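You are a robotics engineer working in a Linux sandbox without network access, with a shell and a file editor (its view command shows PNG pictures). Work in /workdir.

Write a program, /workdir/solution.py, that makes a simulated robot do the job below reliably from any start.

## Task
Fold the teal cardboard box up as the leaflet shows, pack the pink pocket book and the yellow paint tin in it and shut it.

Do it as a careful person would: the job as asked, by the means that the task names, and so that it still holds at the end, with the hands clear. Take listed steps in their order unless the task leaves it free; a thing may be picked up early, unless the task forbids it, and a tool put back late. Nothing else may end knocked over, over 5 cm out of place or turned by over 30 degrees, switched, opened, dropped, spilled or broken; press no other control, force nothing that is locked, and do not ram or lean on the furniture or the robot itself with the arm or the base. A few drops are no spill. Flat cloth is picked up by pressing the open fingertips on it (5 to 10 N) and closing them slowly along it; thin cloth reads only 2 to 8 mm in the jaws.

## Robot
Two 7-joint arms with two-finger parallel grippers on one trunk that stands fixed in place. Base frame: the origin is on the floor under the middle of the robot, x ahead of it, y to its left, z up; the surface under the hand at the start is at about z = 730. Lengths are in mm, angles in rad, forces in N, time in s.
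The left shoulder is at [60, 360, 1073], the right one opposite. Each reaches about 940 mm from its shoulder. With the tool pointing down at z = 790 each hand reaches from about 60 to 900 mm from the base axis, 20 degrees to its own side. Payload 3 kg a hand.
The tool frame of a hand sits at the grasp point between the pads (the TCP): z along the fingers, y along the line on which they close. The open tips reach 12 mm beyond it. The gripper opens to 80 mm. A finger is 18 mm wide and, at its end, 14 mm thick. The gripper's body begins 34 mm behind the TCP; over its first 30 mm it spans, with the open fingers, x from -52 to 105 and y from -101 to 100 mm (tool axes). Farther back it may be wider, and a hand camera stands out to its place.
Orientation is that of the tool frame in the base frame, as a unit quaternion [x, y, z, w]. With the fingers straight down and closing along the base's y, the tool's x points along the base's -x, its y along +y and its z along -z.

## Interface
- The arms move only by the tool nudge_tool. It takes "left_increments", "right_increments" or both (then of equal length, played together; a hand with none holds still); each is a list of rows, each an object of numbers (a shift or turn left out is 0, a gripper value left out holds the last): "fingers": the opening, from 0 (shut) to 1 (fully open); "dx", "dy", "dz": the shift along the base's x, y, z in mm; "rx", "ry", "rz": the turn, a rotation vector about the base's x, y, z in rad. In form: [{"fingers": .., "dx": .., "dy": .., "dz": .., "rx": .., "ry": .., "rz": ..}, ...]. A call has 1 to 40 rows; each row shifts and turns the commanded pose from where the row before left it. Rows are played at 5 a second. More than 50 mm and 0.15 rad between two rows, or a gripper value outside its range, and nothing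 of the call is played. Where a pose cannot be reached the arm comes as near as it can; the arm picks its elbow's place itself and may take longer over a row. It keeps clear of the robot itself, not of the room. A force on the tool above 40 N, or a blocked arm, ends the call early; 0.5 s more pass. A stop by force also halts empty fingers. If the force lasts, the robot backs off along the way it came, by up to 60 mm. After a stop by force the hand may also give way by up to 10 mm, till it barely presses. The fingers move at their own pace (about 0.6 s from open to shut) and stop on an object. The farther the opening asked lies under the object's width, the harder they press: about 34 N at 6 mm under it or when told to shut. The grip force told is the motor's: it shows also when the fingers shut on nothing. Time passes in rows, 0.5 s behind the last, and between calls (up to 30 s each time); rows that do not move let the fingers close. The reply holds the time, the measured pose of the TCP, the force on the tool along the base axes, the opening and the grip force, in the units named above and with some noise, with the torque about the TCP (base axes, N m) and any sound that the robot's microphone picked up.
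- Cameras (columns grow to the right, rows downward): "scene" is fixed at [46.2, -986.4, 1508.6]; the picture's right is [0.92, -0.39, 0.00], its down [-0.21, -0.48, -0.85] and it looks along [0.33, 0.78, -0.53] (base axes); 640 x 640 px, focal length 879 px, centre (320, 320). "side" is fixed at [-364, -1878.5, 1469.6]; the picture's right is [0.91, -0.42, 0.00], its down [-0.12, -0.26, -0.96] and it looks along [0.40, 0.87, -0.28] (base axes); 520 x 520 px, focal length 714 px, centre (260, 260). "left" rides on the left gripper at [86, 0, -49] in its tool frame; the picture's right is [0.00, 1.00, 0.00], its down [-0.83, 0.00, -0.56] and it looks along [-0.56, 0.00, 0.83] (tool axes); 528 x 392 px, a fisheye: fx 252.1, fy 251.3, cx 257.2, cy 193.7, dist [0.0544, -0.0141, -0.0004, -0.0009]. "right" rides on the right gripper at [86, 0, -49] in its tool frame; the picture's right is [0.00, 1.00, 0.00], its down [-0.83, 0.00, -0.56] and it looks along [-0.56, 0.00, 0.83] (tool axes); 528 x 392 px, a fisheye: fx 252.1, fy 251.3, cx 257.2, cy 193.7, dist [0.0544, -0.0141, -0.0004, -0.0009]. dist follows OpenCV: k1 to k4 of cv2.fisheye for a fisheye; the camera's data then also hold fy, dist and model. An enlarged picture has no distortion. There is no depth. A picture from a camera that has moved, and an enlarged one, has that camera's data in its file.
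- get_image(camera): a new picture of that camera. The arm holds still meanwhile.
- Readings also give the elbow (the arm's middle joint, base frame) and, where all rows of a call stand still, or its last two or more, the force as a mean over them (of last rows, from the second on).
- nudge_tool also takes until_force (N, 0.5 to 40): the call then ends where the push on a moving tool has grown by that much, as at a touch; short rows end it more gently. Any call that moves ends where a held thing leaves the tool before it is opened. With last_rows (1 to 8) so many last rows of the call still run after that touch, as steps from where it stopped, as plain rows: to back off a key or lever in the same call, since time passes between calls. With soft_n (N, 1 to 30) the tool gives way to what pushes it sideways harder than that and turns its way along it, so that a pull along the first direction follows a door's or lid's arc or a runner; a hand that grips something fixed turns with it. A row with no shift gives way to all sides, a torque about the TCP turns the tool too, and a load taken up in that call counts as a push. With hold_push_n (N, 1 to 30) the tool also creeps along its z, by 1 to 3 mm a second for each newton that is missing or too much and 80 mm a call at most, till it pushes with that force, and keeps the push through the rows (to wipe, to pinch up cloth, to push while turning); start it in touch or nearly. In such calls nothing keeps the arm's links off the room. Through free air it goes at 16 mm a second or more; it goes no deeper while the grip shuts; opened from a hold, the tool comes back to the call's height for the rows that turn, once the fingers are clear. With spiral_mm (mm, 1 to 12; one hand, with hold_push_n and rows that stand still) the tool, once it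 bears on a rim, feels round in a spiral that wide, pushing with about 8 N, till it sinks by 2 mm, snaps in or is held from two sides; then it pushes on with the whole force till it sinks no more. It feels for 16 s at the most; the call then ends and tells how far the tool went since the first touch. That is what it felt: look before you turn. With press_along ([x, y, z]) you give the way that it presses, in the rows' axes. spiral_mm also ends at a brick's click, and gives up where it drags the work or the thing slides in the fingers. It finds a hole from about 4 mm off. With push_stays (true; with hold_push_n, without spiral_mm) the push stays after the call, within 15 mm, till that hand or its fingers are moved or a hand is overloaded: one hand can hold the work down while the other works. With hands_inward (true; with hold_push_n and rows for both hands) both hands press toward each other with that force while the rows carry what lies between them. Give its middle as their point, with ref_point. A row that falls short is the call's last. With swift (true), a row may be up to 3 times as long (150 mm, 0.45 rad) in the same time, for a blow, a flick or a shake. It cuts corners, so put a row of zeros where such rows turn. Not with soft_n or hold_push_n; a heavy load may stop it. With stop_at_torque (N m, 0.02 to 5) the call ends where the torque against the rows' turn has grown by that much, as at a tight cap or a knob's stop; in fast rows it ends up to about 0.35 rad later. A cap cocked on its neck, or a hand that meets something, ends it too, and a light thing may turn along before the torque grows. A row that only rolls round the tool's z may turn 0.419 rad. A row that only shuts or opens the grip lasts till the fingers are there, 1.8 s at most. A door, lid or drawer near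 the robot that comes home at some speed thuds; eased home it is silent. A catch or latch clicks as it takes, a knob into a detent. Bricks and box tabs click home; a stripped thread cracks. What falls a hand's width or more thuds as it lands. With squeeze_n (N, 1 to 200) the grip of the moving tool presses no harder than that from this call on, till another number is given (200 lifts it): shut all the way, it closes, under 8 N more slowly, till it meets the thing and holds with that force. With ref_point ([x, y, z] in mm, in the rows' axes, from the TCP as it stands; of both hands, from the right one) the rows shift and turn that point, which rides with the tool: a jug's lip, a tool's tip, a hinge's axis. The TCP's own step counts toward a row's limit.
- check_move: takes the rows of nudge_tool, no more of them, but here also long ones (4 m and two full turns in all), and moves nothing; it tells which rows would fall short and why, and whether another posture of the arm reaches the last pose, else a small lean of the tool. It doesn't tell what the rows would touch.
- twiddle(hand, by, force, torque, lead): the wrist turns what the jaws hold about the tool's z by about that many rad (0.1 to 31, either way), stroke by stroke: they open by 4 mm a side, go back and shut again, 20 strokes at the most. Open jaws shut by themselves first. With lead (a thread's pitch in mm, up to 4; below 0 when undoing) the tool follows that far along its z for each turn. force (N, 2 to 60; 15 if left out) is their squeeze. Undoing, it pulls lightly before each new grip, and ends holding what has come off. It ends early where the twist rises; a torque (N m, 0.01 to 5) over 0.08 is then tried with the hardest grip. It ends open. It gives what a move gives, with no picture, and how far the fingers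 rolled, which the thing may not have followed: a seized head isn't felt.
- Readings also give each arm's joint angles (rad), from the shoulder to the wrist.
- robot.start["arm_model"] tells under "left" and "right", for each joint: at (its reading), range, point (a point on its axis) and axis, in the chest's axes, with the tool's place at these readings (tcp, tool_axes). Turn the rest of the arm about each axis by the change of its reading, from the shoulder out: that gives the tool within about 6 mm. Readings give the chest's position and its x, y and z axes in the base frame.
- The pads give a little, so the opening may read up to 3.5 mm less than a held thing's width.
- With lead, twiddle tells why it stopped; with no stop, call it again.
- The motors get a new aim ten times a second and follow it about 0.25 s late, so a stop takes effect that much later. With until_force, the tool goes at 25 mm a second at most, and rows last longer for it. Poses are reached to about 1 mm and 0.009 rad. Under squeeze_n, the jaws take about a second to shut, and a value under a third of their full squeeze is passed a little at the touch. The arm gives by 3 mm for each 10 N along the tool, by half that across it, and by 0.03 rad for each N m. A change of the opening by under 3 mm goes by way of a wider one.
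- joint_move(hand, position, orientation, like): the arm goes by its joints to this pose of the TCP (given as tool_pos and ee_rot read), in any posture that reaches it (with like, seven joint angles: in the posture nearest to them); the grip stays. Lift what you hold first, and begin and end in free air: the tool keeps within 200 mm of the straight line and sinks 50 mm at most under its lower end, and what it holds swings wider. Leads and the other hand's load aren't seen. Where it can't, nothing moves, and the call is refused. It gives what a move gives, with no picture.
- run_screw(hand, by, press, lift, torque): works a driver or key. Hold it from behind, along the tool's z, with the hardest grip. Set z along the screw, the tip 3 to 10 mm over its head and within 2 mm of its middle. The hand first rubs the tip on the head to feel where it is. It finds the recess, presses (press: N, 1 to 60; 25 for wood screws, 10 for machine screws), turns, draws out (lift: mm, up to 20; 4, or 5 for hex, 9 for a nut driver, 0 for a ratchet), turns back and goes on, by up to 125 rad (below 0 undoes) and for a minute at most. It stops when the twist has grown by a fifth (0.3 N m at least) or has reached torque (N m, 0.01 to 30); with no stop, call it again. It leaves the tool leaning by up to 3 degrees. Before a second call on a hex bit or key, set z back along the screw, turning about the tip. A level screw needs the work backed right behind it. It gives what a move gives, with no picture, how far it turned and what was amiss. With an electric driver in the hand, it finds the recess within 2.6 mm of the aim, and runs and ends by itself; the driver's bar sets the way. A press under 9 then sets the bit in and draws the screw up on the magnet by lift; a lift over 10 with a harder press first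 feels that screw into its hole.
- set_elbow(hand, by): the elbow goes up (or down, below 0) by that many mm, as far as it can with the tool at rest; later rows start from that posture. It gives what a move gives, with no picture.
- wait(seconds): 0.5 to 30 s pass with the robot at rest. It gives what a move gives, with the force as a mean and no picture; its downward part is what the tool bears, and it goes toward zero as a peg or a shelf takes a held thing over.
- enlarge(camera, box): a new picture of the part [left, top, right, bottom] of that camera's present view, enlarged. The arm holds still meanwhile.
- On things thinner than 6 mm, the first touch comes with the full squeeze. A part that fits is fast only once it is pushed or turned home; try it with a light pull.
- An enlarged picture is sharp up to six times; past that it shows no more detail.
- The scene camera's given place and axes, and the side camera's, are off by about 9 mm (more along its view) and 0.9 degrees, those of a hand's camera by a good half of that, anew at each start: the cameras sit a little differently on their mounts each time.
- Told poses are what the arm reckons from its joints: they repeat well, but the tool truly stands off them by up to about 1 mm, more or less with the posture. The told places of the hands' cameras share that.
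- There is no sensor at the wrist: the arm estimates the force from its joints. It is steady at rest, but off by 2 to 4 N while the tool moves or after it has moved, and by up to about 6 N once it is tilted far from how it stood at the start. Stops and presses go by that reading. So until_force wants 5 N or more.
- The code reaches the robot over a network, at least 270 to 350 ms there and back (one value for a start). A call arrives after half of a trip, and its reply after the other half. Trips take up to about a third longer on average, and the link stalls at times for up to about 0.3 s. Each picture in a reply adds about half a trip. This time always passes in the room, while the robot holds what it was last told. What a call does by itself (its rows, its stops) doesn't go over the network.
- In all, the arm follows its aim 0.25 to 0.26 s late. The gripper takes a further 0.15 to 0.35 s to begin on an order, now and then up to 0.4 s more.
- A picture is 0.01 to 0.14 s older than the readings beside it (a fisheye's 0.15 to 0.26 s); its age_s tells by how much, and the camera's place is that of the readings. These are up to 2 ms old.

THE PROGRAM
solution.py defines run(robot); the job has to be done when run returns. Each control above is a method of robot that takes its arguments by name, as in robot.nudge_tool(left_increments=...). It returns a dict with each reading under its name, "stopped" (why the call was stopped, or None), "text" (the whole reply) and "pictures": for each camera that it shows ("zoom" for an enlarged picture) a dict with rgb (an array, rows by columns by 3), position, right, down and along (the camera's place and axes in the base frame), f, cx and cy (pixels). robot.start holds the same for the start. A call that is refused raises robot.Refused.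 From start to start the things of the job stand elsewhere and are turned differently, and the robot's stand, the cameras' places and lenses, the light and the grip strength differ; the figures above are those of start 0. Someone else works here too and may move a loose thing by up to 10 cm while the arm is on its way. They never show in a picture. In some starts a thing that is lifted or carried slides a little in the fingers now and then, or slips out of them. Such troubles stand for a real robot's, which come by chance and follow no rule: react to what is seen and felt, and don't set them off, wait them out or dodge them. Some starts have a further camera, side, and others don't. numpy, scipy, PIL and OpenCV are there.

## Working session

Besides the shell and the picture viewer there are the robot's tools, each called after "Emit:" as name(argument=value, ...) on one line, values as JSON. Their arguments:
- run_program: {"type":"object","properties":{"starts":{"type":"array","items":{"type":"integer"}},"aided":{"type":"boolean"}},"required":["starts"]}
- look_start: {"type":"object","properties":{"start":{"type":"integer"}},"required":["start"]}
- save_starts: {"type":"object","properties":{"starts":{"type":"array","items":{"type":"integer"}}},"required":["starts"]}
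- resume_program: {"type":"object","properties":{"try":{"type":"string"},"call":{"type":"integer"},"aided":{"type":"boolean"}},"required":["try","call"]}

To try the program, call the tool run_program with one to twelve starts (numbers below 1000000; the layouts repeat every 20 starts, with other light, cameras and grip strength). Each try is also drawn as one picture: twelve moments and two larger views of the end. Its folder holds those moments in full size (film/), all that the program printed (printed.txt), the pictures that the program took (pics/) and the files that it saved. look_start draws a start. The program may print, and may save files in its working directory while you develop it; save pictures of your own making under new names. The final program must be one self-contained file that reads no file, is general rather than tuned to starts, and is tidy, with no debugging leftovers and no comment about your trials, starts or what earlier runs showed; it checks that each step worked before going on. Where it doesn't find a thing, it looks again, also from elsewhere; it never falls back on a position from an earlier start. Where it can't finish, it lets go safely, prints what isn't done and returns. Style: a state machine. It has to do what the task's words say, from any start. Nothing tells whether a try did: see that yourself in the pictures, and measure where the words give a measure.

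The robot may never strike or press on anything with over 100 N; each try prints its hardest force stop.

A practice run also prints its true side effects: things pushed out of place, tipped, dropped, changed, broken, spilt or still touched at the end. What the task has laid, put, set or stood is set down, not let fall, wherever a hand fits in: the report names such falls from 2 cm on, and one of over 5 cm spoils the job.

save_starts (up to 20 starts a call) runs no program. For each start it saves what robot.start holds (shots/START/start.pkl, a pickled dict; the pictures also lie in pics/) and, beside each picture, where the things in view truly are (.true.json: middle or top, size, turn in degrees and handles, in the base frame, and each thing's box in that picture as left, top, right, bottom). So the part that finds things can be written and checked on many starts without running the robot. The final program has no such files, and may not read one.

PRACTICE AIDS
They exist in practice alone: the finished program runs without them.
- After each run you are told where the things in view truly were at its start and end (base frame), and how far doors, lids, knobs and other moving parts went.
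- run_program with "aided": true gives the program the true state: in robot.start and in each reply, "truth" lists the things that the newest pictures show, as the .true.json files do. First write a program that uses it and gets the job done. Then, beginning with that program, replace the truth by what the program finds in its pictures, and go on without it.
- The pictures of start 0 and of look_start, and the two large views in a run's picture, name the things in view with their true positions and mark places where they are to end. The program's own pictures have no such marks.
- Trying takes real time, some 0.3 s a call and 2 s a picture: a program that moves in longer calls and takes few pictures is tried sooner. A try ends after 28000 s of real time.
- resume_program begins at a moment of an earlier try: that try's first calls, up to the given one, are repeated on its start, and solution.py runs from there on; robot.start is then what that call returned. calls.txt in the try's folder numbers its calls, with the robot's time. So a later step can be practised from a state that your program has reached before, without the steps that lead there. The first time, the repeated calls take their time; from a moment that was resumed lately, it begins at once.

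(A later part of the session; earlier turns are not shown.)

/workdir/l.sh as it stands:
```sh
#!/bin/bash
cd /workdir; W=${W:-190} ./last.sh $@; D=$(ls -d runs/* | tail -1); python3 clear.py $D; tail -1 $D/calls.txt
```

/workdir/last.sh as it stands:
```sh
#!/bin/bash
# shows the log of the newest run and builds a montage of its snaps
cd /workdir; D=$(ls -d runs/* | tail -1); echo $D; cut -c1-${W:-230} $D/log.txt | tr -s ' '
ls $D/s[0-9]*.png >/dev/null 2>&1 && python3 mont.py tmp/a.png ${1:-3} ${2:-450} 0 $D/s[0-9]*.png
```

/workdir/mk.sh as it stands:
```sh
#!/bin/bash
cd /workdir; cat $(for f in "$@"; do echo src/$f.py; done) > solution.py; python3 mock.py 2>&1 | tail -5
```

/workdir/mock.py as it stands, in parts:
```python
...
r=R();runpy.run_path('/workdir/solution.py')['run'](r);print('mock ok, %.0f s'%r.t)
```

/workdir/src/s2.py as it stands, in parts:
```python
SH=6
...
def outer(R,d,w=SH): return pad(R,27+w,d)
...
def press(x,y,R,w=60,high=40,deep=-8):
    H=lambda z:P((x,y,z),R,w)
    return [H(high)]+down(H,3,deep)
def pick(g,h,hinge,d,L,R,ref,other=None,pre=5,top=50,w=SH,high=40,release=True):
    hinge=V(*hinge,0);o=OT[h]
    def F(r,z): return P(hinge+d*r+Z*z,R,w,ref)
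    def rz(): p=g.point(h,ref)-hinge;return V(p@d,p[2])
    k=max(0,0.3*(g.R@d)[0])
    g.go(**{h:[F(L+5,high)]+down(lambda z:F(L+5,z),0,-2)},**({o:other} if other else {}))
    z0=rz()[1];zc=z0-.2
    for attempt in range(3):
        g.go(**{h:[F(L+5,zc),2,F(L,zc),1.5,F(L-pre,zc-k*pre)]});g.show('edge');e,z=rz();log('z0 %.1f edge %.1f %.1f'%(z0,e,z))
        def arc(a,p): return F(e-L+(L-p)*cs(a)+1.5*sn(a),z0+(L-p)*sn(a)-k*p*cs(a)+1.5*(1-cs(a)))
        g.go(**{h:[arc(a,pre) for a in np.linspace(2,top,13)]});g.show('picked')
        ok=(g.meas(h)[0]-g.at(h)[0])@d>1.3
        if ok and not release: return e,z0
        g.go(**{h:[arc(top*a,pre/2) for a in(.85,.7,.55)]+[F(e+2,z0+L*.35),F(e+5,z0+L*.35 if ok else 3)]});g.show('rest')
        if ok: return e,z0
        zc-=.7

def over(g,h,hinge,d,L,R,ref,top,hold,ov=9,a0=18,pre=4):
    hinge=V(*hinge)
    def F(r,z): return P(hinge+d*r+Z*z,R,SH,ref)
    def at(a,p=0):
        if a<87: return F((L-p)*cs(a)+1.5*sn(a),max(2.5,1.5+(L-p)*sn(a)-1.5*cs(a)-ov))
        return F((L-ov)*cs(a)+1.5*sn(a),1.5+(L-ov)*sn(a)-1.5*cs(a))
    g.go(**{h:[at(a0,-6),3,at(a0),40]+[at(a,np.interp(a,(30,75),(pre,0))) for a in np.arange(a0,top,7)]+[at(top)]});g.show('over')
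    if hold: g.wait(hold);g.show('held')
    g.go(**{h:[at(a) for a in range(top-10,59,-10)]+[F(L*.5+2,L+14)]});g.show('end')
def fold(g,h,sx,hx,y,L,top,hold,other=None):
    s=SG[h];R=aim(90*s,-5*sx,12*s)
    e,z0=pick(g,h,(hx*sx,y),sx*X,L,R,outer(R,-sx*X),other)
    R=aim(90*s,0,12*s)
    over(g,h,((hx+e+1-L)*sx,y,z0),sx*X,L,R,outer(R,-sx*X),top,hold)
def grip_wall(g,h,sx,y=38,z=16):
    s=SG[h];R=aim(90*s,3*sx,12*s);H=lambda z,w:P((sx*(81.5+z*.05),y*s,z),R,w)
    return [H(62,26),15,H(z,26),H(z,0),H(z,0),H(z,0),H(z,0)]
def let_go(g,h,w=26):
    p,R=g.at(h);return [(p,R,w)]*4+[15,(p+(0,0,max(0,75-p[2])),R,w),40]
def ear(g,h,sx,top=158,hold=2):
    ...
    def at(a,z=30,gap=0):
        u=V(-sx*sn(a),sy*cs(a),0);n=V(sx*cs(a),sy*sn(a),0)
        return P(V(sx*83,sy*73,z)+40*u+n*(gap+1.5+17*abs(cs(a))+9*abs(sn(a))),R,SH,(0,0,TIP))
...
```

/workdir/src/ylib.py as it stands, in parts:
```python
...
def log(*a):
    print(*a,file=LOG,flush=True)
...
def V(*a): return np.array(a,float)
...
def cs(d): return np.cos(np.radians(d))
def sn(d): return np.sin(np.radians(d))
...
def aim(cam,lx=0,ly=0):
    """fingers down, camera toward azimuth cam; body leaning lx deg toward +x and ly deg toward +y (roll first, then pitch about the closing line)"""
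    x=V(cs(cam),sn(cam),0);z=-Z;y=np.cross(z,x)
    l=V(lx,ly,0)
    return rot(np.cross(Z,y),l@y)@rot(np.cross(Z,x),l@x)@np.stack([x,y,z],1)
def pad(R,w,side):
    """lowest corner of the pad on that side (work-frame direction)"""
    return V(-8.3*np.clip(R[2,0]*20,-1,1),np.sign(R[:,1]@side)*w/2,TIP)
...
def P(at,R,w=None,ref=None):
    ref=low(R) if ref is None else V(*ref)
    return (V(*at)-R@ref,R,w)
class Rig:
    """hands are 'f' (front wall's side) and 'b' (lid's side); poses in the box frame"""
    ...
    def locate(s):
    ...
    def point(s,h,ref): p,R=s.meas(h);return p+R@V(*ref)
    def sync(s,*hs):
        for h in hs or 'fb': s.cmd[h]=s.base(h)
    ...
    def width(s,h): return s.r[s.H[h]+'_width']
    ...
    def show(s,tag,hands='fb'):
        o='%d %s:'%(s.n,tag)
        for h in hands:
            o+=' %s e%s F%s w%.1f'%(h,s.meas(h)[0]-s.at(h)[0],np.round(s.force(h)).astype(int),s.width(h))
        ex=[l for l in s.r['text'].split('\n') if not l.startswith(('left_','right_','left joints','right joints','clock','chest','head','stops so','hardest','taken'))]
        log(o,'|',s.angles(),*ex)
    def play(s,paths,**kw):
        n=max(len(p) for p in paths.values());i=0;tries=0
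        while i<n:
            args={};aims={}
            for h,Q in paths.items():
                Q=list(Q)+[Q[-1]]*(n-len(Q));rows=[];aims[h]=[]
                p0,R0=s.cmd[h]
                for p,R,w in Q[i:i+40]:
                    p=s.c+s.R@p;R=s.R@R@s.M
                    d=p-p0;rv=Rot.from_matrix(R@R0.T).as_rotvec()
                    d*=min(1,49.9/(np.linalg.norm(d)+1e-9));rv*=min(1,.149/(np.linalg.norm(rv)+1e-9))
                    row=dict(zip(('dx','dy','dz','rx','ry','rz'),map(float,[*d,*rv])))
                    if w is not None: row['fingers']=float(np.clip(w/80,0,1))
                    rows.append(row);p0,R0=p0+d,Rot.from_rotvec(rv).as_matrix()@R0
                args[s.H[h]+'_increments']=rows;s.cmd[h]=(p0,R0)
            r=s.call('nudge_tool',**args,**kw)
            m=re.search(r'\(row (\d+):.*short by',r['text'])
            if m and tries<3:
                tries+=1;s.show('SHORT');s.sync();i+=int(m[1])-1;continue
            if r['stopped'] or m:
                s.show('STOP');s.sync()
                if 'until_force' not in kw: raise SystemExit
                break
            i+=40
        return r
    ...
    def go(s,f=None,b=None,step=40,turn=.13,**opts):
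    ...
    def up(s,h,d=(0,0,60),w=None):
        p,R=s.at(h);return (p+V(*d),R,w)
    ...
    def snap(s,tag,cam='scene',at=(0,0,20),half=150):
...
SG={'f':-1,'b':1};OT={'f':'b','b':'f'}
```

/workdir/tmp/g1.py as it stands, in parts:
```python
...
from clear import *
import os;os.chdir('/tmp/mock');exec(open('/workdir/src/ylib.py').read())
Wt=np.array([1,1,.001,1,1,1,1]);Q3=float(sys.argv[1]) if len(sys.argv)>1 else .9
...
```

```bash
cd /workdir; ./l.sh
```

```text
runs/043_start16
3 edge: f e[-3.3 -0.5 0.9] F[-7 -1 3] w4.6 b e[ 1.2 -1. 11. ] F[-3 5 21] w77.5 | box [ 1 -1 1] y5 t0 
z0 0.1 edge 46.4 0.6
4 picked: f e[-3.4 -0.5 0.5] F[-8 -1 3] w4.3 b e[ 2.8 -0.9 11. ] F[ 0 5 20] w77.5 | box [ 3 -1 1] y5 t0 ls=45
5 rest: f e[-0.2 -0.4 1.3] F[1 1 2] w6.0 b e[ 2.8 -0.9 11. ] F[ 0 5 21] w77.5 | box [ 3 -1 1] y5 t0 ls=20
6 over: f e[-0.6 -0.3 4.4] F[-3 -1 11] w5.0 b e[ 2.8 -1. 11. ] F[ 0 4 20] w77.8 | box [ 3 -1 1] y5 t0 lbe=-8 lfe=-8 ls=140
7 held: f e[-0.3 -0.1 3.7] F[-2 -1 8] w5.5 b e[ 2.9 -1. 11. ] F[ 1 4 20] w77.8 | box [ 3 -1 1] y5 t0 lbe=-14 lfe=-14 ls=141
8 end: f e[-0.2 -0.3 0.4] F[-1 1 0] w6.0 b e[ 2.9 -1. 11. ] F[ 1 5 20] w77.8 | box [ 3 -1 1] y5 t0 lbe=-1 lfe=-1 ls=84
9 grip: f e[-0.2 -0.2 0.2] F[0 1 1] w2.6 b e[ 2.9 -1. 11. ] F[ 0 4 20] w77.8 | box [0 0 1] y5 t0 lbe=-1 lfe=-1 ls=87
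11 alone: f e[ 0.2 -0.2 5.2] F[-3 -1 13] w2.6 b e[-0.5 -0. 0.2] F[2 1 1] w78.0 | box [0 0 1] y5 t0 lbe=-1 lfe=-1 ls=88
13 edge: f e[ 0. -0. 5.] F[-3 -1 13] w2.9 b e[3.8 1.1 1.7] F[ 7 2 -1] w4.6 | box [0 1 2] y6 t0 lbe=-1 lfe=-1 ls=88
z0 0.5 edge 46.8 0.5
14 picked: f e[-3. -0.5 5.1] F[-10 -4 18] w2.9 b e[9.4 3.4 5. ] F[19 5 2] w2.2 | box [-6 2 15] y6 t10 bw=2 fw=2 lbe=-1 lfe=-1 ls=98 rs=3
15 rest: f e[-0.3 0.1 5. ] F[-3 -2 12] w2.6 b e[0.1 0.2 0.4] F[0 2 0] w6.2 | box [-1 1 1] y6 t0 fw=1 lbe=-1 lfe=-1 ls=88 rs=1
16 over: f e[0.2 0.3 4.8] F[-2 -2 14] w2.6 b e[ 0.1 -0.4 0.5] F[0 1 0] w6.2 | box [0 1 1] y6 t0 fw=1 lbe=-1 lfe=-1 ls=88 rs=1
17 held: f e[0.7 0.5 4.6] F[-4 -1 10] w2.6 b e[ 0.2 -0.5 0.7] F[0 0 0] w6.2 | box [0 1 1] y6 t0 fw=1 lbe=-1 lfe=-1 ls=87 rs=1
18 end: f e[0.8 0.5 4.5] F[-3 -1 15] w2.6 b e[-0.2 -0.5 0.1] F[ 2 0 -2] w6.2 | box [1 1 2] y6 t0 fw=1 lbe=-1 lfe=-1 ls=87 rs=1
19 ear90: f e[1.2 0.6 4.5] F[ 1 0 11] w2.6 b e[0.2 0.1 0.3] F[1 4 0] w6.2 | box [ 0 -1 2] y5 t0 fw=1 lbe=90 lfe=-1 llw=1 ls=87 rs=1
20 ear: f e[0.9 0.6 4.4] F[-3 0 12] w2.6 b e[-0.4 0.2 0.6] F[ 2 1 -1] w6.0 | box [0 0 2] y5 t0 fw=1 lbe=160 lfe=-1 llw=1 ls=87 rs=1
21 rest: f e[0.8 0.7 4.4] F[-3 0 10] w2.6 b e[-0.8 0.2 1. ] F[2 3 0] w6.2 | box [0 0 2] y5 t0 fw=1 lbe=89 lfe=-1 llw=1 ls=87 rs=1
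22 grip: f e[0.8 0.8 4.3] F[-2 1 12] w2.6 b e[-0.8 0.2 0.8] F[0 3 0] w0.0 | box [0 0 2] y5 t0 fw=1 lbe=89 lfe=-1 ls=87 rs=1
23 let go: f e[-0.2 -0.2 0.7] F[-1 -1 0] w25.7 b e[-0.6 0.3 0.6] F[ 3 2 -1] w0.0 | box [0 0 2] y5 t0 fw=1 lbe=89 lfe=-1 ls=84 rs=1
24 ear90: f e[ 0.2 -0. 0.6] F[ 0 -1 0] w5.5 b e[-0.7 0.2 0.7] F[0 2 0] w0.0 | box [0 0 2] y5 t0 fw=1 lbe=89 lfe=-1 ls=84 rs=1
25 ear: f e[-0.1 0.6 -0.2] F[ 0 -1 0] w5.5 b e[-0.8 0.2 0.7] F[0 1 0] w0.0 | box [0 0 2] y5 t0 fw=1 lbe=89 lfe=-1 ls=84 rs=1
26 rest: f e[ 0. -0. -0.4] F[0 0 2] w5.5 b e[-0.1 0.1 0.1] F[ 0 1 -3] w0.0 | box [0 0 2] y5 t0 fw=1 lbe=89 lfe=-1 ls=84 rs=1
27 STOP: f e[ 5. 4.9 22.9] F[-1 1 4] w13.9 b e[ -1.4 4.9 -12.4] F[ 4 1 -2] w0.0 | box [1 0 1] y5 t0 lbe=89 lfe=-1 ls=84 stopped in row 7 (right hand): the force on the tool passed its
runs/043_start16 min 1 block block call 27 ['1 block block c27 guard']
31 112.3 s nudge_tool
```

```bash
cd /workdir; python3 - <<'E'
s=open('src/s2.py').read()
s=s.replace("        zc-=.7\n","        zc-=.7\n    return e,z0\n")
s=s.replace("[at(a) for a in range(top-10,59,-10)]+[F(L*.5+2,L+14)]","[at(a) for a in np.linspace(top-10,.42*top-8,8)]+[F(L*cs(.42*top-8)+3,L+14)]")
open('src/s2.py','w').write(s)
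E
cat > src/e11.py <<'E'
def run(robot):
    g=Rig(robot)
    g.go(f=P((-100,-60,50),aim(-90,0,-12),SH),b=P((60,90,50),aim(90,0,12),36))
    for h,sx,top,hold in(('f',-1,96,0),('b',1,152,10)):
        o=OT[h];g.locate()
        fold(g,h,sx,81.5,28*SG[h],48,top,hold,press(-46*sx,28*SG[o],aim(90*SG[o],0,12*SG[o]),36,high=62))
        g.go(**{o:[4,g.up(o,(0,0,12)),40,g.up(o,(0,0,70))]})
    g.locate();g.go(b=grip_wall(g,'b',1),f=P((-150,-28,62),aim(-90,0,-12),SH));g.go(b=g.up('b',(0,0,-4)),step=2);g.show('grip')
    R=aim(-90,0,-12);over(g,'f',(-81.5,-28,0),-X,48,R,outer(R,X),151,10,a0=42,pre=3)
    g.locate();ear(g,'f',1,155)
    for h,sx,p in(('b',1,'b'),('b',-1,'f'),('f',-1,'f')):
        g.go(**{p:let_go(g,p)+([g.up(p,(0,SG[p]*60,55))] if p==h else [])});g.show('let go')
        g.locate();g.go(**{OT[h]:grip_wall(g,OT[h],sx)});g.show('grip')
        ear(g,h,sx,155)
    g.go(b=let_go(g,'b'));g.show('let go')
    g.snap('end')
E
./mk.sh ylib s2 e11
```

```text
mock ok, 173 s
```

Emit:
resume_program(try="033_start16", call=4, aided=true)

```text
start 16: the program ran to its end; ended at 159 s after 42 calls; force stops 0; side effects: none; picture: runs/044_start16/film.png
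truly, at the start (base frame, mm): teal cardboard box middle [464.0, -48.0, 731.0], turned 3.0 degrees; pink pocket book middle [451.0, 388.0, 740.0], turned 88.0 degrees; teal cardboard box inside top [464.0, -47.0, 733.0], turned 3.0 degrees; yellow paint tin middle [569.0, 335.0, 739.0], turned -33.0 degrees; teal cardboard box right front ear middle [574.0, -145.0, 731.0], turned to -0.0 degrees (shut 90.0, open 0.0); teal cardboard box front wall middle [469.0, -149.0, 731.0], turned to -0.0 degrees (shut 90.0, open 0.0); teal cardboard box wall top middle [470.0, -176.0, 731.0], turned to -0.0 degrees (shut 90.0, open 0.0); teal cardboard box inner wall middle [472.0, -203.0, 731.0], turned to 0.0 degrees (shut 90.0, open 0.0); teal cardboard box right side middle [569.0, -43.0, 731.0], turned to -0.0 degrees (shut 90.0, open 0.0); teal cardboard box left front ear middle [364.0, -156.0, 731.0], turned to -0.0 degrees (shut 90.0, open 0.0); teal cardboard box left side middle [358.0, -54.0, 731.0], turned to -0.0 degrees (shut 90.0, open 0.0); teal cardboard box right back ear middle [564.0, 57.0, 731.0], turned to 0.0 degrees (shut 90.0, open 0.0); teal cardboard box back wall middle [459.0, 52.0, 731.0], turned to -0.0 degrees (shut 90.0, open 0.0); teal cardboard box lid flap middle [449.0, 239.0, 731.0], turned to 0.0 degrees (shut 90.0, open 0.0); box leaflet middle [810.0, -33.0, 863.0], turned -80.0 degrees; teal cardboard box lid middle [454.0, 148.0, 731.0], turned to 0.0 degrees (shut 90.0, open 0.0)
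truly, at the end (base frame, mm): teal cardboard box middle [494.0, -47.0, 732.0], turned 5.0 degrees; pink pocket book middle [451.0, 388.0, 740.0], turned 88.0 degrees; teal cardboard box inside top [494.0, -46.0, 733.0], turned 5.0 degrees; yellow paint tin middle [569.0, 335.0, 739.0], turned -33.0 degrees; teal cardboard box left front ear middle [447.0, -127.0, 758.0], turned to 85.3 degrees (shut 90.0, open 0.0); teal cardboard box left side middle [411.0, -54.0, 756.0], turned to 85.4 degrees (shut 90.0, open 0.0); teal cardboard box left back ear middle [432.0, 23.0, 758.0], turned to 85.9 degrees (shut 90.0, open 0.0); teal cardboard box front wall middle [503.0, -148.0, 732.0], turned to 0.1 degrees (shut 90.0, open 0.0); teal cardboard box wall top middle [505.0, -175.0, 732.0], turned to -0.0 degrees (shut 90.0, open 0.0); teal cardboard box inner wall middle [508.0, -202.0, 732.0], turned to -0.0 degrees (shut 90.0, open 0.0); teal cardboard box right front ear middle [556.0, -117.0, 759.0], turned to 86.5 degrees (shut 90.0, open 0.0); teal cardboard box back wall middle [486.0, 53.0, 732.0], turned to -0.0 degrees (shut 90.0, open 0.0); teal cardboard box right back ear middle [545.0, 32.0, 758.0], turned to 87.1 degrees (shut 90.0, open 0.0); teal cardboard box right side middle [578.0, -40.0, 756.0], turned to 83.5 degrees (shut 90.0, open 0.0); teal cardboard box left lid wing middle [382.0, 143.0, 732.0], turned to 0.1 degrees (shut 90.0, open 0.0); teal cardboard box lid middle [478.0, 148.0, 731.0], turned to 0.0 degrees (shut 90.0, open 0.0)
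truly, parts that move: teal cardboard box right front ear turns from 90 (shut) to 0 (open) degrees: -0 at the start, -11.8 to 156 on the way, 86.5 at the end; teal cardboard box front wall turns from 90 (shut) to 0 (open) degrees: -0 at the start, -0 to 0.1 on the way, 0.1 at the end; teal cardboard box wall top turns from 90 (shut) to 0 (open) degrees: -0 at the start, -0 to -0 on the way, -0 at the end; teal cardboard box inner wall turns from 90 (shut) to 0 (open) degrees: 0 at the start, 0 to 0 on the way, -0 at the end; teal cardboard box right side turns from 90 (shut) to 0 (open) degrees: -0 at the start, -0 to 140.2 on the way, 83.5 at the end; teal cardboard box left front ear turns from 90 (shut) to 0 (open) degrees: -0 at the start, -14 to 153.6 on the way, 85.3 at the end; teal cardboard box left side turns from 90 (shut) to 0 (open) degrees: -0 at the start, -0 to 142.9 on the way, 85.4 at the end; teal cardboard box right back ear turns from 90 (shut) to 0 (open) degrees: 0 at the start, -11.8 to 154.5 on the way, 87.1 at the end
```

```bash
cd /workdir; ./l.sh
```

```text
runs/044_start16
3 edge: f e[-3. -0.8 0.8] F[-8 -2 3] w4.3 b e[ 1.6 -1.3 11. ] F[-2 5 22] w36.0 | box [ 1 -1 1] y5 t0 
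z0 0.0 edge 46.1 0.5
4 picked: f e[-3.4 -0.9 0. ] F[-9 -1 4] w4.1 b e[ 3. -1.3 11. ] F[ 2 4 20] w36.0 | box [ 3 -1 1] y5 t0 ls=45
5 rest: f e[-0.1 -0.4 0.7] F[1 1 2] w6.0 b e[ 3. -1.3 11. ] F[ 1 4 21] w36.0 | box [ 3 -1 1] y5 t0 ls=19
6 over: f e[-1.9 0.1 0.7] F[-4 0 2] w5.3 b e[ 3. -1.4 11. ] F[ 1 4 21] w36.0 | box [ 3 -1 1] y5 t0 ls=91
7 end: f e[-0.3 -0.1 0.8] F[1 0 0] w6.0 b e[ 3. -1.4 11. ] F[ 1 3 21] w36.0 | box [ 3 -1 1] y5 t0 ls=45
10 edge: f e[ 0.5 0.5 10.7] F[-7 -2 27] w35.8 b e[4.8 0.4 2.4] F[11 0 -1] w3.8 | box [0 1 1] y5 t0 ls=45 rs=1
z0 0.5 edge 47.9 1.1
11 picked: f e[ 0.3 0.6 10.7] F[-7 -2 27] w35.8 b e[3.9 0.9 2.2] F[9 3 1] w4.3 | box [0 1 1] y6 t0 ls=45 rs=47
12 rest: f e[ 0.4 0.6 10.7] F[-8 -2 27] w35.8 b e[-0.2 -0.4 0.3] F[ 0 3 -2] w6.0 | box [0 1 1] y6 t0 ls=45 rs=21
13 over: f e[ 0.7 0.8 10.7] F[-6 -2 27] w36.0 b e[3.8 0.3 6. ] F[ 7 3 10] w5.0 | box [0 1 1] y6 t0 ls=45 rbe=-8 rfe=-8 rs=139
14 held: f e[ 0.7 0.8 10.7] F[-6 -2 27] w36.0 b e[3.5 0.1 5.5] F[7 4 8] w5.0 | box [0 1 1] y6 t0 ls=45 rbe=-12 rfe=-12 rs=140
15 end: f e[ 0.9 0.7 10.7] F[-7 -2 27] w36.0 b e[-0.4 0.2 0.7] F[ 2 3 -2] w6.0 | box [0 1 1] y6 t0 ls=45 rbe=-1 rfe=-1 rs=83
18 grip: f e[-0.3 -0.1 0.6] F[2 0 0] w6.0 b e[-0.3 -0.7 4.3] F[-2 4 7] w2.9 | box [-1 0 1] y5 t0 ls=45 rbe=-1 rfe=-1 rs=86
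19 over: f e[-1.6 -0.5 3.8] F[-9 -1 10] w4.1 b e[ 2. -0.4 4.2] F[3 0 5] w2.9 | box [2 0 1] y6 t0 lbe=-4 lfe=-4 ls=140 rbe=-1 rfe=-1 rs=87
20 held: f e[-0.8 -0. 2.8] F[-7 -2 7] w4.8 b e[ 2.3 -0.3 4.2] F[3 2 6] w2.9 | box [2 0 1] y6 t0 lbe=-14 lfe=-14 ls=143 rbe=-1 rfe=-1 rs=87
21 end: f e[-0.4 -0.2 0.4] F[-2 -1 1] w6.0 b e[ 1.7 -0.5 4.2] F[3 2 6] w2.9 | box [1 0 1] y6 t0 lbe=-1 lfe=-1 ls=85 rbe=-1 rfe=-1 rs=87
22 ear90: f e[-0.9 -0.4 1. ] F[ 1 -1 1] w6.0 b e[ 1.3 -0.7 4.4] F[3 3 7] w2.6 | box [0 0 1] y5 t0 lbe=-1 lfe=-1 ls=85 rbe=-1 rfe=90 rs=87
23 ear: f e[-0.1 -0.2 0.6] F[-1 0 0] w6.0 b e[ 1.3 -0.7 4.4] F[3 3 6] w2.6 | box [0 0 1] y5 t0 lbe=-1 lfe=-1 ls=85 rbe=-1 rfe=156 rs=87
24 rest: f e[-0.5 -0. 0.8] F[0 0 1] w6.0 b e[ 1.1 -0.7 4.4] F[2 3 6] w2.6 | box [0 0 1] y5 t0 lbe=-1 lfe=-1 ls=85 rbe=-1 rfe=87 rs=87
25 let go: f e[-0.6 0.1 0.7] F[2 0 2] w6.0 b e[ 0.2 -1.2 0.2] F[1 1 0] w25.9 | box [-1 0 2] y5 t0 lbe=-1 lfe=-1 ls=85 rbe=-1 rfe=87 rs=84
26 grip: f e[-0.8 -0.6 1.3] F[0 1 3] w2.6 b e[ 0.4 -1.1 0.2] F[1 2 0] w25.9 | box [0 0 2] y5 t0 lbe=-1 lfe=-1 ls=85 rbe=-1 rfe=87 rs=87
27 ear90: f e[-0.7 -0.9 1.3] F[0 0 1] w2.9 b e[ 0.1 -1. 0.1] F[3 3 0] w5.5 | box [ 0 -1 2] y5 t0 lbe=-1 lfe=-1 ls=85 rbe=91 rfe=87 rs=87
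28 ear: f e[-0.7 -0.6 1.3] F[-1 1 2] w2.6 b e[ 0.2 0. -0.2] F[1 2 0] w5.5 | box [0 0 2] y5 t0 lbe=-1 lfe=-1 ls=85 rbe=154 rfe=87 rs=87
29 rest: f e[-0.6 -0.5 1.3] F[0 1 2] w2.6 b e[ 0.2 0.2 -0.4] F[2 2 0] w5.5 | box [0 0 1] y5 t0 lbe=-1 lfe=-1 ls=85 rbe=87 rfe=86 rs=86
30 let go: f e[-0.9 -0.5 0.4] F[1 0 0] w25.7 b e[ 0.4 -0.3 -0.2] F[1 2 0] w5.5 | box [0 0 2] y5 t0 lbe=-1 lfe=-1 ls=85 rbe=87 rfe=86 rs=84
31 grip: f e[-0.1 -0.5 0.2] F[ 0 -1 1] w2.6 b e[ 0.3 -0.2 -0.1] F[2 1 1] w5.5 | box [0 0 2] y5 t0 lbe=-1 lfe=-1 ls=87 rbe=87 rfe=86 rs=84
32 ear90: f e[-0.1 -0.7 0.2] F[0 0 0] w2.6 b e[ 0.5 -0. -0.1] F[1 1 0] w5.5 | box [ 0 -1 2] y5 t0 lbe=89 lfe=-1 ls=87 rbe=87 rfe=86 rs=84
33 ear: f e[-0.2 -0.7 0.3] F[ 0 -1 0] w2.6 b e[ 0.9 -0.4 -0.2] F[1 2 0] w5.5 | box [0 0 2] y5 t0 lbe=155 lfe=-1 ls=87 rbe=87 rfe=86 rs=84
34 rest: f e[-0.1 -0.8 0.3] F[0 1 1] w2.6 b e[-0.1 0.4 -0.7] F[ 1 2 -2] w5.5 | box [ 0 -1 2] y5 t0 lbe=86 lfe=-1 ls=87 rbe=87 rfe=86 rs=84
35 let go: f e[-0.3 -0.6 0.8] F[1 0 1] w25.7 b e[ 0.4 -0.1 -0.6] F[1 2 0] w5.5 | box [ 0 -1 1] y5 t0 lbe=86 lfe=-1 ls=85 rbe=87 rfe=86 rs=84
36 grip: f e[-0.1 -0.5 0.6] F[-1 0 1] w25.7 b e[ 0.7 -0.6 -0.8] F[1 1 0] w2.9 | box [0 0 2] y5 t0 lbe=86 lfe=-1 ls=87 rbe=87 rfe=86 rs=84
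37 ear90: f e[-0.7 -0.7 -0.3] F[-1 -1 2] w5.5 b e[ 0.4 -0.2 -0.8] F[1 2 0] w2.9 | box [-1 1 2] y5 t0 lbe=86 lfe=88 ls=87 rbe=87 rfe=86 rs=84
38 ear: f e[-0.1 -0.7 0.4] F[ 0 -1 1] w5.5 b e[ 0.4 -0.2 -0.8] F[1 3 0] w2.9 | box [-1 1 2] y5 t0 lbe=86 lfe=154 ls=87 rbe=87 rfe=86 rs=84
39 rest: f e[-0.8 -1. -0.5] F[0 1 0] w5.5 b e[ 0.7 -0.1 -0.9] F[1 3 0] w2.9 | box [0 1 2] y5 t0 lbe=86 lfe=85 ls=87 rbe=87 rfe=86 rs=84
40 let go: f e[-0.5 -0.7 -0.5] F[0 0 1] w5.5 b e[ 0.7 -0.2 -0.4] F[ 1 0 -1] w25.9 | box [-1 1 2] y5 t0 lbe=86 lfe=85 ls=85 rbe=87 rfe=86 rs=84
runs/044_start16 min 2 body block call 14 []
46 158.5 s enlarge
```

```bash
cd /workdir; cat > src/s3.py <<'E'
def front(g,x=-56):
    RB=aim(0,6);R=aim(180,-6,4)
    g.go(f=[g.up('f',(0,-40,30)),P((x,-200,80),R,SH)],b=[g.up('b',(30,40,30)),P((0,75,90),RB,78)])
    e,z0=pick(g,'f',(x,-76.6),-Y,103.4,R,outer(R,Y),press(0,75,RB,78,high=70),pre=3.5,top=30)
    R=aim(180,-6);W=52;dy=103.4-e-1
    def F(y,z,w=W): return P((x,y+dy,z),R,w,pad(R,w,Y))
    def arc(a,p=0): return F(-76.6-(103.4-p)*cs(a)-1.5*sn(a)-14,max(3,(103.4-p)*sn(a)-11))
    def top(b,rho=34):
        H=V(-76.6+6.7*sn(b/2),49.5+6.7*cs(b/2));c=H+rho*V(sn(b),cs(b))+1.5*V(-cs(b),sn(b));return c
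    g.go(f=[arc(10,-10)]*4+[4,arc(10),40]+[arc(a,np.interp(a,(10,60),(1,4))) for a in range(14,91,5)]);g.show('90')
    g.go(f=[F(*(top(b,40)-(14,0))) for b in range(20,91,10)]);g.show('top90');g.snap('top90',half=120)
    for b,w in((105,54),(120,48),(135,38),(150,28),(165,19)):
        g.go(f=F(*top(b),w),step=4);g.show('top%d'%b)
    g.snap('165',half=120)
    p=F(*top(180),9.7);g.go(f=[4,p]+[(p[0],R,0)]*5);g.show('pinch')
    g.go(f=let_go(g,'f',30),b=[4,g.up('b',(0,0,12)),40,g.up('b',(0,0,90))]);g.show('done')
E
cat > src/e13.py <<'E'
def run(robot):
    g=Rig(robot)
    front(g)
    g.go(f=g.up('f',(-60,-100,150)),b=g.up('b',(0,100,100)));g.snap('end',half=120)
E
./mk.sh ylib s2 s3 e13
```

```text
mock ok, 55 s
```

Emit:
resume_program(try="044_start16", call=44, aided=true)

```text
start 16: the program ran to its end; ended at 214 s after 25 calls; force stops 0; side effects: none; picture: runs/045_start16/film.png
truly, at the start (base frame, mm): teal cardboard box middle [464.0, -48.0, 731.0], turned 3.0 degrees; pink pocket book middle [451.0, 388.0, 740.0], turned 88.0 degrees; teal cardboard box inside top [464.0, -47.0, 733.0], turned 3.0 degrees; yellow paint tin middle [569.0, 335.0, 739.0], turned -33.0 degrees; teal cardboard box right front ear middle [574.0, -145.0, 731.0], turned to -0.0 degrees (shut 90.0, open 0.0); teal cardboard box front wall middle [469.0, -149.0, 731.0], turned to -0.0 degrees (shut 90.0, open 0.0); teal cardboard box wall top middle [470.0, -176.0, 731.0], turned to -0.0 degrees (shut 90.0, open 0.0); teal cardboard box inner wall middle [472.0, -203.0, 731.0], turned to 0.0 degrees (shut 90.0, open 0.0); teal cardboard box right side middle [569.0, -43.0, 731.0], turned to -0.0 degrees (shut 90.0, open 0.0); teal cardboard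 box left front ear middle [364.0, -156.0, 731.0], turned to -0.0 degrees (shut 90.0, open 0.0); teal cardboard box left side middle [358.0, -54.0, 731.0], turned to -0.0 degrees (shut 90.0, open 0.0); teal cardboard box right back ear middle [564.0, 57.0, 731.0], turned to 0.0 degrees (shut 90.0, open 0.0); teal cardboard box back wall middle [459.0, 52.0, 731.0], turned to -0.0 degrees (shut 90.0, open 0.0); teal cardboard box lid flap middle [449.0, 239.0, 731.0], turned to 0.0 degrees (shut 90.0, open 0.0); box leaflet middle [810.0, -33.0, 863.0], turned -80.0 degrees; teal cardboard box lid middle [454.0, 148.0, 731.0], turned to 0.0 degrees (shut 90.0, open 0.0)
truly, at the end (base frame, mm): teal cardboard box middle [471.0, -94.0, 731.0], turned 4.0 degrees; pink pocket book middle [451.0, 388.0, 740.0], turned 88.0 degrees; teal cardboard box inside top [471.0, -92.0, 733.0], turned 4.0 degrees; yellow paint tin middle [569.0, 335.0, 739.0], turned -33.0 degrees; teal cardboard box inner wall middle [477.0, -179.0, 790.0], turned to 34.6 degrees (shut 90.0, open 0.0); teal cardboard box lid middle [458.0, 102.0, 732.0], turned to -0.3 degrees (shut 90.0, open 0.0); teal cardboard box wall top middle [478.0, -199.0, 772.0], turned to 56.2 degrees (shut 90.0, open 0.0); teal cardboard box lid flap middle [452.0, 193.0, 732.0], turned to 0.2 degrees (shut 90.0, open 0.0); teal cardboard box left front ear middle [422.0, -173.0, 758.0], turned to 85.4 degrees (shut 90.0, open 0.0); teal cardboard box right lid wing middle [553.0, 112.0, 732.0], turned to 0.1 degrees (shut 90.0, open 0.0); teal cardboard box left lid wing middle [363.0, 99.0, 732.0], turned to 0.1 degrees (shut 90.0, open 0.0); teal cardboard box front wall middle [477.0, -185.0, 750.0], turned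 to 51.6 degrees (shut 90.0, open 0.0); teal cardboard box right back ear middle [523.0, -15.0, 758.0], turned to 86.7 degrees (shut 90.0, open 0.0); teal cardboard box back wall middle [465.0, 7.0, 732.0], turned to 0.2 degrees (shut 90.0, open 0.0); teal cardboard box left back ear middle [410.0, -22.0, 758.0], turned to 85.5 degrees (shut 90.0, open 0.0); teal cardboard box left side middle [388.0, -99.0, 756.0], turned to 85.4 degrees (shut 90.0, open 0.0)
truly, parts that move: teal cardboard box right front ear turns from 90 (shut) to 0 (open) degrees: -0 at the start, -11.8 to 156 on the way, 89.4 at the end; teal cardboard box front wall turns from 90 (shut) to 0 (open) degrees: -0 at the start, -0 to 90.8 on the way, 51.6 at the end; teal cardboard box wall top turns from 90 (shut) to 0 (open) degrees: -0 at the start, -0 to 98.4 on the way, 56.2 at the end; teal cardboard box inner wall turns from 90 (shut) to 0 (open) degrees: 0 at the start, 0 to 61.4 on the way, 34.6 at the end; teal cardboard box right side turns from 90 (shut) to 0 (open) degrees: -0 at the start, -0 to 140.2 on the way, 89.2 at the end; teal cardboard box left front ear turns from 90 (shut) to 0 (open) degrees: -0 at the start, -14 to 153.6 on the way, 85.4 at the end; teal cardboard box left side turns from 90 (shut) to 0 (open) degrees: -0 at the start, -0 to 142.9 on the way, 85.4 at the end; teal cardboard box right back ear turns from 90 (shut) to 0 (open) degrees: 0 at the start, -11.8 to 154.5 on the way, 86.7 at the end
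```

```bash
cd /workdir; W=250 ./l.sh
```

```text
runs/045_start16
3 edge: f e[-0.8 -3.5 1.3] F[ 0 -7 2] w3.8 b e[-0.2 -0.2 11. ] F[-5 8 27] w77.8 | box [ 0 -1 1] y5 t0 lbe=86 lfe=85 ls=85 rbe=87 rfe=86 rs=84
z0 0.1 edge 103.5 1.0
4 picked: f e[-0.8 -0.7 1.4] F[-2 -4 1] w4.6 b e[-0.1 -0.2 11. ] F[-5 8 27] w77.8 | box [ 0 -1 1] y5 t0 fw=18 iw=11 lbe=86 lfe=85 ls=85 rbe=87 rfe=86 rs=84 wt=12
5 rest: f e[-0.4 -0.4 1.5] F[0 1 0] w5.5 b e[-0.1 -0.2 11. ] F[-6 8 30] w77.8 | box [ 0 -1 1] y5 t0 fw=3 lbe=86 lfe=85 ls=85 rbe=87 rs=84
6 edge: f e[-0.7 -3.7 1.3] F[ -1 -10 2] w3.4 b e[-0.1 -0.3 11. ] F[-6 9 30] w77.8 | box [ 0 -1 1] y5 t0 fw=3 lbe=86 lfe=85 ls=85 rbe=87 rfe=86 rs=84
z0 0.1 edge 103.6 0.3
7 picked: f e[-0.5 -0.2 1.2] F[-1 -2 -1] w5.3 b e[-0. -0.3 11. ] F[-6 9 29] w77.8 | box [ 0 -1 1] y5 t0 fw=25 iw=8 lbe=86 lfe=85 ls=85 rbe=87 rfe=86 rs=84 wt=9
8 rest: f e[-0.1 0.8 1.5] F[-1 1 -1] w5.5 b e[ 0.1 -0.3 11. ] F[-6 9 28] w77.8 | box [ 0 -1 1] y5 t0 fw=7 iw=1 lbe=86 lfe=85 ls=85 rbe=87 rs=84 wt=1
9 edge: f e[-0.5 -3.3 1.8] F[ -1 -10 1] w3.4 b e[ 0.1 -0.4 11. ] F[-5 8 26] w77.8 | box [ 0 -1 1] y5 t0 fw=7 iw=1 lbe=86 lfe=85 ls=85 rbe=87 rfe=86 rs=84 wt=1
z0 0.1 edge 103.2 0.2
10 picked: f e[-0.1 0.2 1.4] F[-1 -2 -1] w5.3 b e[ 0.2 -0.4 11. ] F[-5 8 26] w77.8 | box [ 0 -1 1] y5 t0 fw=27 iw=7 lbe=86 lfe=85 ls=85 rbe=87 rfe=86 rs=84 wt=8
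11 rest: f e[-0.2 0.5 1.3] F[0 0 2] w5.5 b e[ 0.2 -0.4 11. ] F[-6 8 29] w77.8 | box [ 0 -1 1] y5 t0 fw=9 iw=1 lbe=86 lfe=85 ls=85 rbe=87 rs=84 wt=1
12 90: f e[-0.5 0.3 1.9] F[-1 -1 2] w51.8 b e[ 0.3 -0.5 11. ] F[-4 9 28] w77.8 | box [ 0 -1 1] y5 t0 fw=81 iw=7 lbe=86 lfe=88 ls=85 rbe=87 rfe=88 rs=83 wt=11
13 top90: f e[0. 1. 2.8] F[-1 -1 4] w51.8 b e[ 0.2 -0.6 11. ] F[-4 10 28] w77.8 | box [ 0 -1 1] y5 t0 fw=89 iw=13 lbe=86 lfe=95 ls=86 rbe=87 rfe=96 rs=85 wt=69
16 top105: f e[0.4 0.3 2.5] F[ 1 -3 6] w53.8 b e[ 0. -0.6 10.9] F[-4 9 28] w77.8 | box [ 0 -1 1] y5 t0 fw=91 iw=16 lbe=86 lfe=98 ls=88 rbe=87 rfe=98 rs=88 wt=79
17 top120: f e[0.5 1.9 2.8] F[0 0 5] w47.8 b e[ 0. -0.6 10.9] F[-4 9 30] w77.8 | box [ 0 -1 1] y5 t0 fw=90 iw=14 lbe=86 lfe=94 ls=90 rbe=87 rfe=94 rs=90 wt=94
18 top135: f e[0.6 2.2 3.7] F[0 1 6] w37.7 b e[ 0. -0.7 10.9] F[-4 9 29] w77.8 | box [ 0 -1 1] y5 t0 fw=89 iw=26 lbe=86 lfe=91 ls=90 rbe=87 rfe=91 rs=90 wt=98
19 top150: f e[0.4 2.3 3.4] F[0 3 7] w28.6 b e[ 0.1 -0.8 10.9] F[-3 9 29] w77.8 | box [ 0 -1 1] y5 t0 fw=90 iw=41 lbe=86 lfe=90 ls=90 rbe=87 rfe=91 rs=90 wt=98
20 top165: f e[0.4 1.8 4.7] F[ 2 0 11] w20.6 b e[ 0.1 -0.8 10.9] F[-3 8 28] w77.8 | box [ 0 -1 1] y5 t0 fw=90 iw=58 lbe=86 lfe=90 ls=90 rbe=87 rfe=90 rs=90 wt=98
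22 pinch: f e[0.5 4.3 7. ] F[-1 4 17] w19.2 b e[ 0.1 -0.9 10.9] F[-3 8 27] w77.8 | box [ 0 -1 1] y5 t0 fw=89 iw=61 lbe=86 lfe=90 ls=90 rbe=87 rfe=90 rs=90 wt=97
23 done: f e[0.3 0.6 0.9] F[-1 1 0] w30.7 b e[-1.2 0.4 -0. ] F[1 2 0] w77.5 | box [ -2 -13 26] y5 t8 bw=2 fw=87 iw=52 lbe=86 lfe=89 ls=89 l=2 rbe=87 rfe=89 rs=89 wt=85
runs/045_start16 min 2 body body call 23 []
69 214.0 s enlarge
```

View /workdir/tmp/a.png

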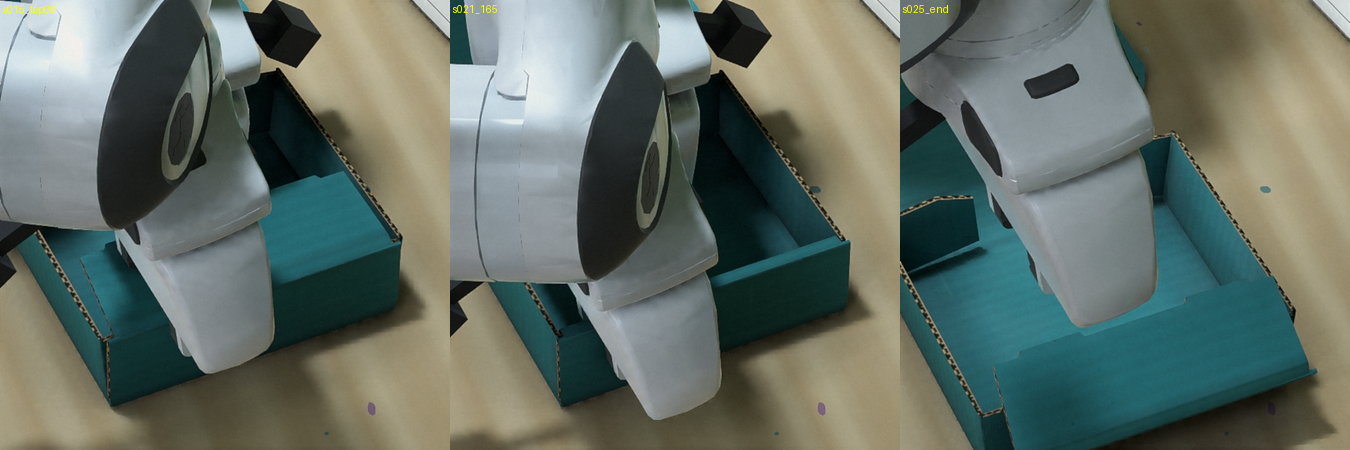

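```bash
cd /workdir; cat > src/e13.py <<'E'
def run(robot):
    g=Rig(robot);x=-56
    g.cmd[ 'f']=(g.cmd['f'][0]-g.R@V(.4,2.3,3.4),g.cmd['f'][1])
    g.cmd[ 'b']=(g.cmd['b'][0]-g.R@V(0,-.8,10.9),g.cmd['b'][1])
    R=aim(180,-6)
    def F(y,z,w=30): return P((x,y,z),R,w,pad(R,w,Y))
    log(g.point('f',pad(R,28,Y)))
    for y,z in((-47,13),(-52,13),(-57,14),(-61,15),(-65,16),(-69,16),(-73,16),(-73,10)):
        g.go(f=F(y,z),step=3);g.show('%d %d %s'%(y,z,g.point('f',pad(R,g.width('f'),Y))),'f')
    p=F(-68.4,10,9.7);g.go(f=[2,p]+[(p[0],R,0)]*5);g.show('pinch')
    g.go(f=let_go(g,'f',30));g.show('done')
    g.snap('end',half=120)
E
./mk.sh ylib s2 s3 e13
```

```text
mock ok, 33 s
```

Emit:
resume_program(try="045_start16", call=63, aided=true)

```text
start 16: the program ran to its end; ended at 207 s after 2 calls; force stops 0; side effects: bx is still touched; bx front is still touched; bx inner is still touched; bx back is still touched; bx lid is still touched; picture: runs/046_start16/film.png
truly, at the start (base frame, mm): teal cardboard box middle [464.0, -48.0, 731.0], turned 3.0 degrees; pink pocket book middle [451.0, 388.0, 740.0], turned 88.0 degrees; teal cardboard box inside top [464.0, -47.0, 733.0], turned 3.0 degrees; yellow paint tin middle [569.0, 335.0, 739.0], turned -33.0 degrees; teal cardboard box right front ear middle [574.0, -145.0, 731.0], turned to -0.0 degrees (shut 90.0, open 0.0); teal cardboard box front wall middle [469.0, -149.0, 731.0], turned to -0.0 degrees (shut 90.0, open 0.0); teal cardboard box wall top middle [470.0, -176.0, 731.0], turned to -0.0 degrees (shut 90.0, open 0.0); teal cardboard box inner wall middle [472.0, -203.0, 731.0], turned to 0.0 degrees (shut 90.0, open 0.0); teal cardboard box right side middle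 [569.0, -43.0, 731.0], turned to -0.0 degrees (shut 90.0, open 0.0); teal cardboard box left front ear middle [364.0, -156.0, 731.0], turned to -0.0 degrees (shut 90.0, open 0.0); teal cardboard box left side middle [358.0, -54.0, 731.0], turned to -0.0 degrees (shut 90.0, open 0.0); teal cardboard box right back ear middle [564.0, 57.0, 731.0], turned to 0.0 degrees (shut 90.0, open 0.0); teal cardboard box back wall middle [459.0, 52.0, 731.0], turned to -0.0 degrees (shut 90.0, open 0.0); teal cardboard box lid flap middle [449.0, 239.0, 731.0], turned to 0.0 degrees (shut 90.0, open 0.0); box leaflet middle [810.0, -33.0, 863.0], turned -80.0 degrees; teal cardboard box lid middle [454.0, 148.0, 731.0], turned to 0.0 degrees (shut 90.0, open 0.0)
truly, at the end (base frame, mm): teal cardboard box middle [495.0, -50.0, 731.0], turned 5.0 degrees; pink pocket book middle [451.0, 388.0, 740.0], turned 88.0 degrees; teal cardboard box left front ear middle [449.0, -128.0, 756.0], turned to 89.6 degrees (shut 90.0, open 0.0); teal cardboard box back wall middle [486.0, 50.0, 731.0], turned to -0.0 degrees (shut 90.0, open 0.0); teal cardboard box left back ear middle [434.0, 20.0, 755.0], turned to 85.8 degrees (shut 90.0, open 0.0); teal cardboard box inner wall middle [500.0, -105.0, 762.0], turned to 42.9 degrees (shut 90.0, open 0.0); teal cardboard box front wall middle [502.0, -127.0, 756.0], turned to 88.1 degrees (shut 90.0, open 0.0); teal cardboard box wall top middle [502.0, -125.0, 779.0], turned to 96.2 degrees (shut 90.0, open 0.0); teal cardboard box right back ear middle [543.0, 29.0, 755.0], turned to 87.1 degrees (shut 90.0, open 0.0); teal cardboard box left side middle [414.0, -57.0, 756.0], turned to 89.9 degrees (shut 90.0, open 0.0); teal cardboard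 box right front ear middle [554.0, -119.0, 756.0], turned to 89.5 degrees (shut 90.0, open 0.0); teal cardboard box right side middle [576.0, -43.0, 756.0], turned to 89.9 degrees (shut 90.0, open 0.0); teal cardboard box lid middle [478.0, 145.0, 732.0], turned to 0.0 degrees (shut 90.0, open 0.0); teal cardboard box left lid wing middle [383.0, 140.0, 732.0], turned to 0.1 degrees (shut 90.0, open 0.0); teal cardboard box right lid wing middle [573.0, 157.0, 732.0], turned to 0.0 degrees (shut 90.0, open 0.0); box leaflet middle [812.0, -33.0, 863.0], turned -80.0 degrees
truly, parts that move: teal cardboard box right front ear turns from 90 (shut) to 0 (open) degrees: -0 at the start, -0 to 97.9 on the way, 89.5 at the end; teal cardboard box front wall turns from 90 (shut) to 0 (open) degrees: -0 at the start, -0 to 90.8 on the way, 88.1 at the end; teal cardboard box wall top turns from 90 (shut) to 0 (open) degrees: -0 at the start, -0 to 98.4 on the way, 96.2 at the end; teal cardboard box inner wall turns from 90 (shut) to 0 (open) degrees: 0 at the start, 0 to 47 on the way, 42.9 at the end; teal cardboard box right side turns from 90 (shut) to 0 (open) degrees: -0 at the start, -0 to 90.4 on the way, 89.9 at the end; teal cardboard box left front ear turns from 90 (shut) to 0 (open) degrees: -0 at the start, -0 to 97.8 on the way, 89.6 at the end; teal cardboard box left side turns from 90 (shut) to 0 (open) degrees: -0 at the start, -0 to 90.4 on the way, 89.9 at the end; teal cardboard box right back ear turns from 90 (shut) to 0 (open) degrees: 0 at the start, 0 to 87.1 on the way, 87.1 at the end
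```

```bash
cd /workdir; W=250 ./l.sh
```

```text
runs/046_start16
[-55.9 -49.4 26.2]
1 -47 13 [-55.6 -46.1 16.8]: f e[0.4 0.1 3.8] F[ 0 -2 7] w31.7 | box [0 0 1] y5 t0 fw=90 iw=47 lbe=86 lfe=90 ls=90 rbe=87 rfe=90 rs=90 wt=98
2 STOP: f e[0.6 4.1 2.5] F[0 2 3] w44.6 b e[-0.3 -1.2 11.4] F[1 1 2] w77.3 | box [ 0 -2 1] y5 t0 fw=88 iw=43 lbe=86 lfe=90 ls=90 rbe=87 rfe=90 rs=90 wt=96 stopped in row 2 (right hand): the held thing left the tool; the commanded pose is now the mea
runs/046_start16 min 1 body body call 2 ['1 body body c2 stop']
65 207.2 s nudge_tool
```

```bash
cd /workdir; python3 - <<'E'
s=open('src/ylib.py').read()
s=s.replace("""            if m and tries<3:
""","""            k=re.search(r'stopped in row (\\d+).*held thing',r['text'])
            if k and tries<5:
                tries+=1;s.show('LEFT')
                for h in 'fb': paths.setdefault(h,[(*s.at(h),None)])
                s.sync();i+=int(k[1])-1;continue
            if m and tries<3:
""")
open('src/ylib.py','w').write(s)
E
sed -i 's/def F(y,z,w=30)/def F(y,z,w=46)/' src/e13.py; ./mk.sh ylib s2 s3 e13
```

```text
mock ok, 34 s
```

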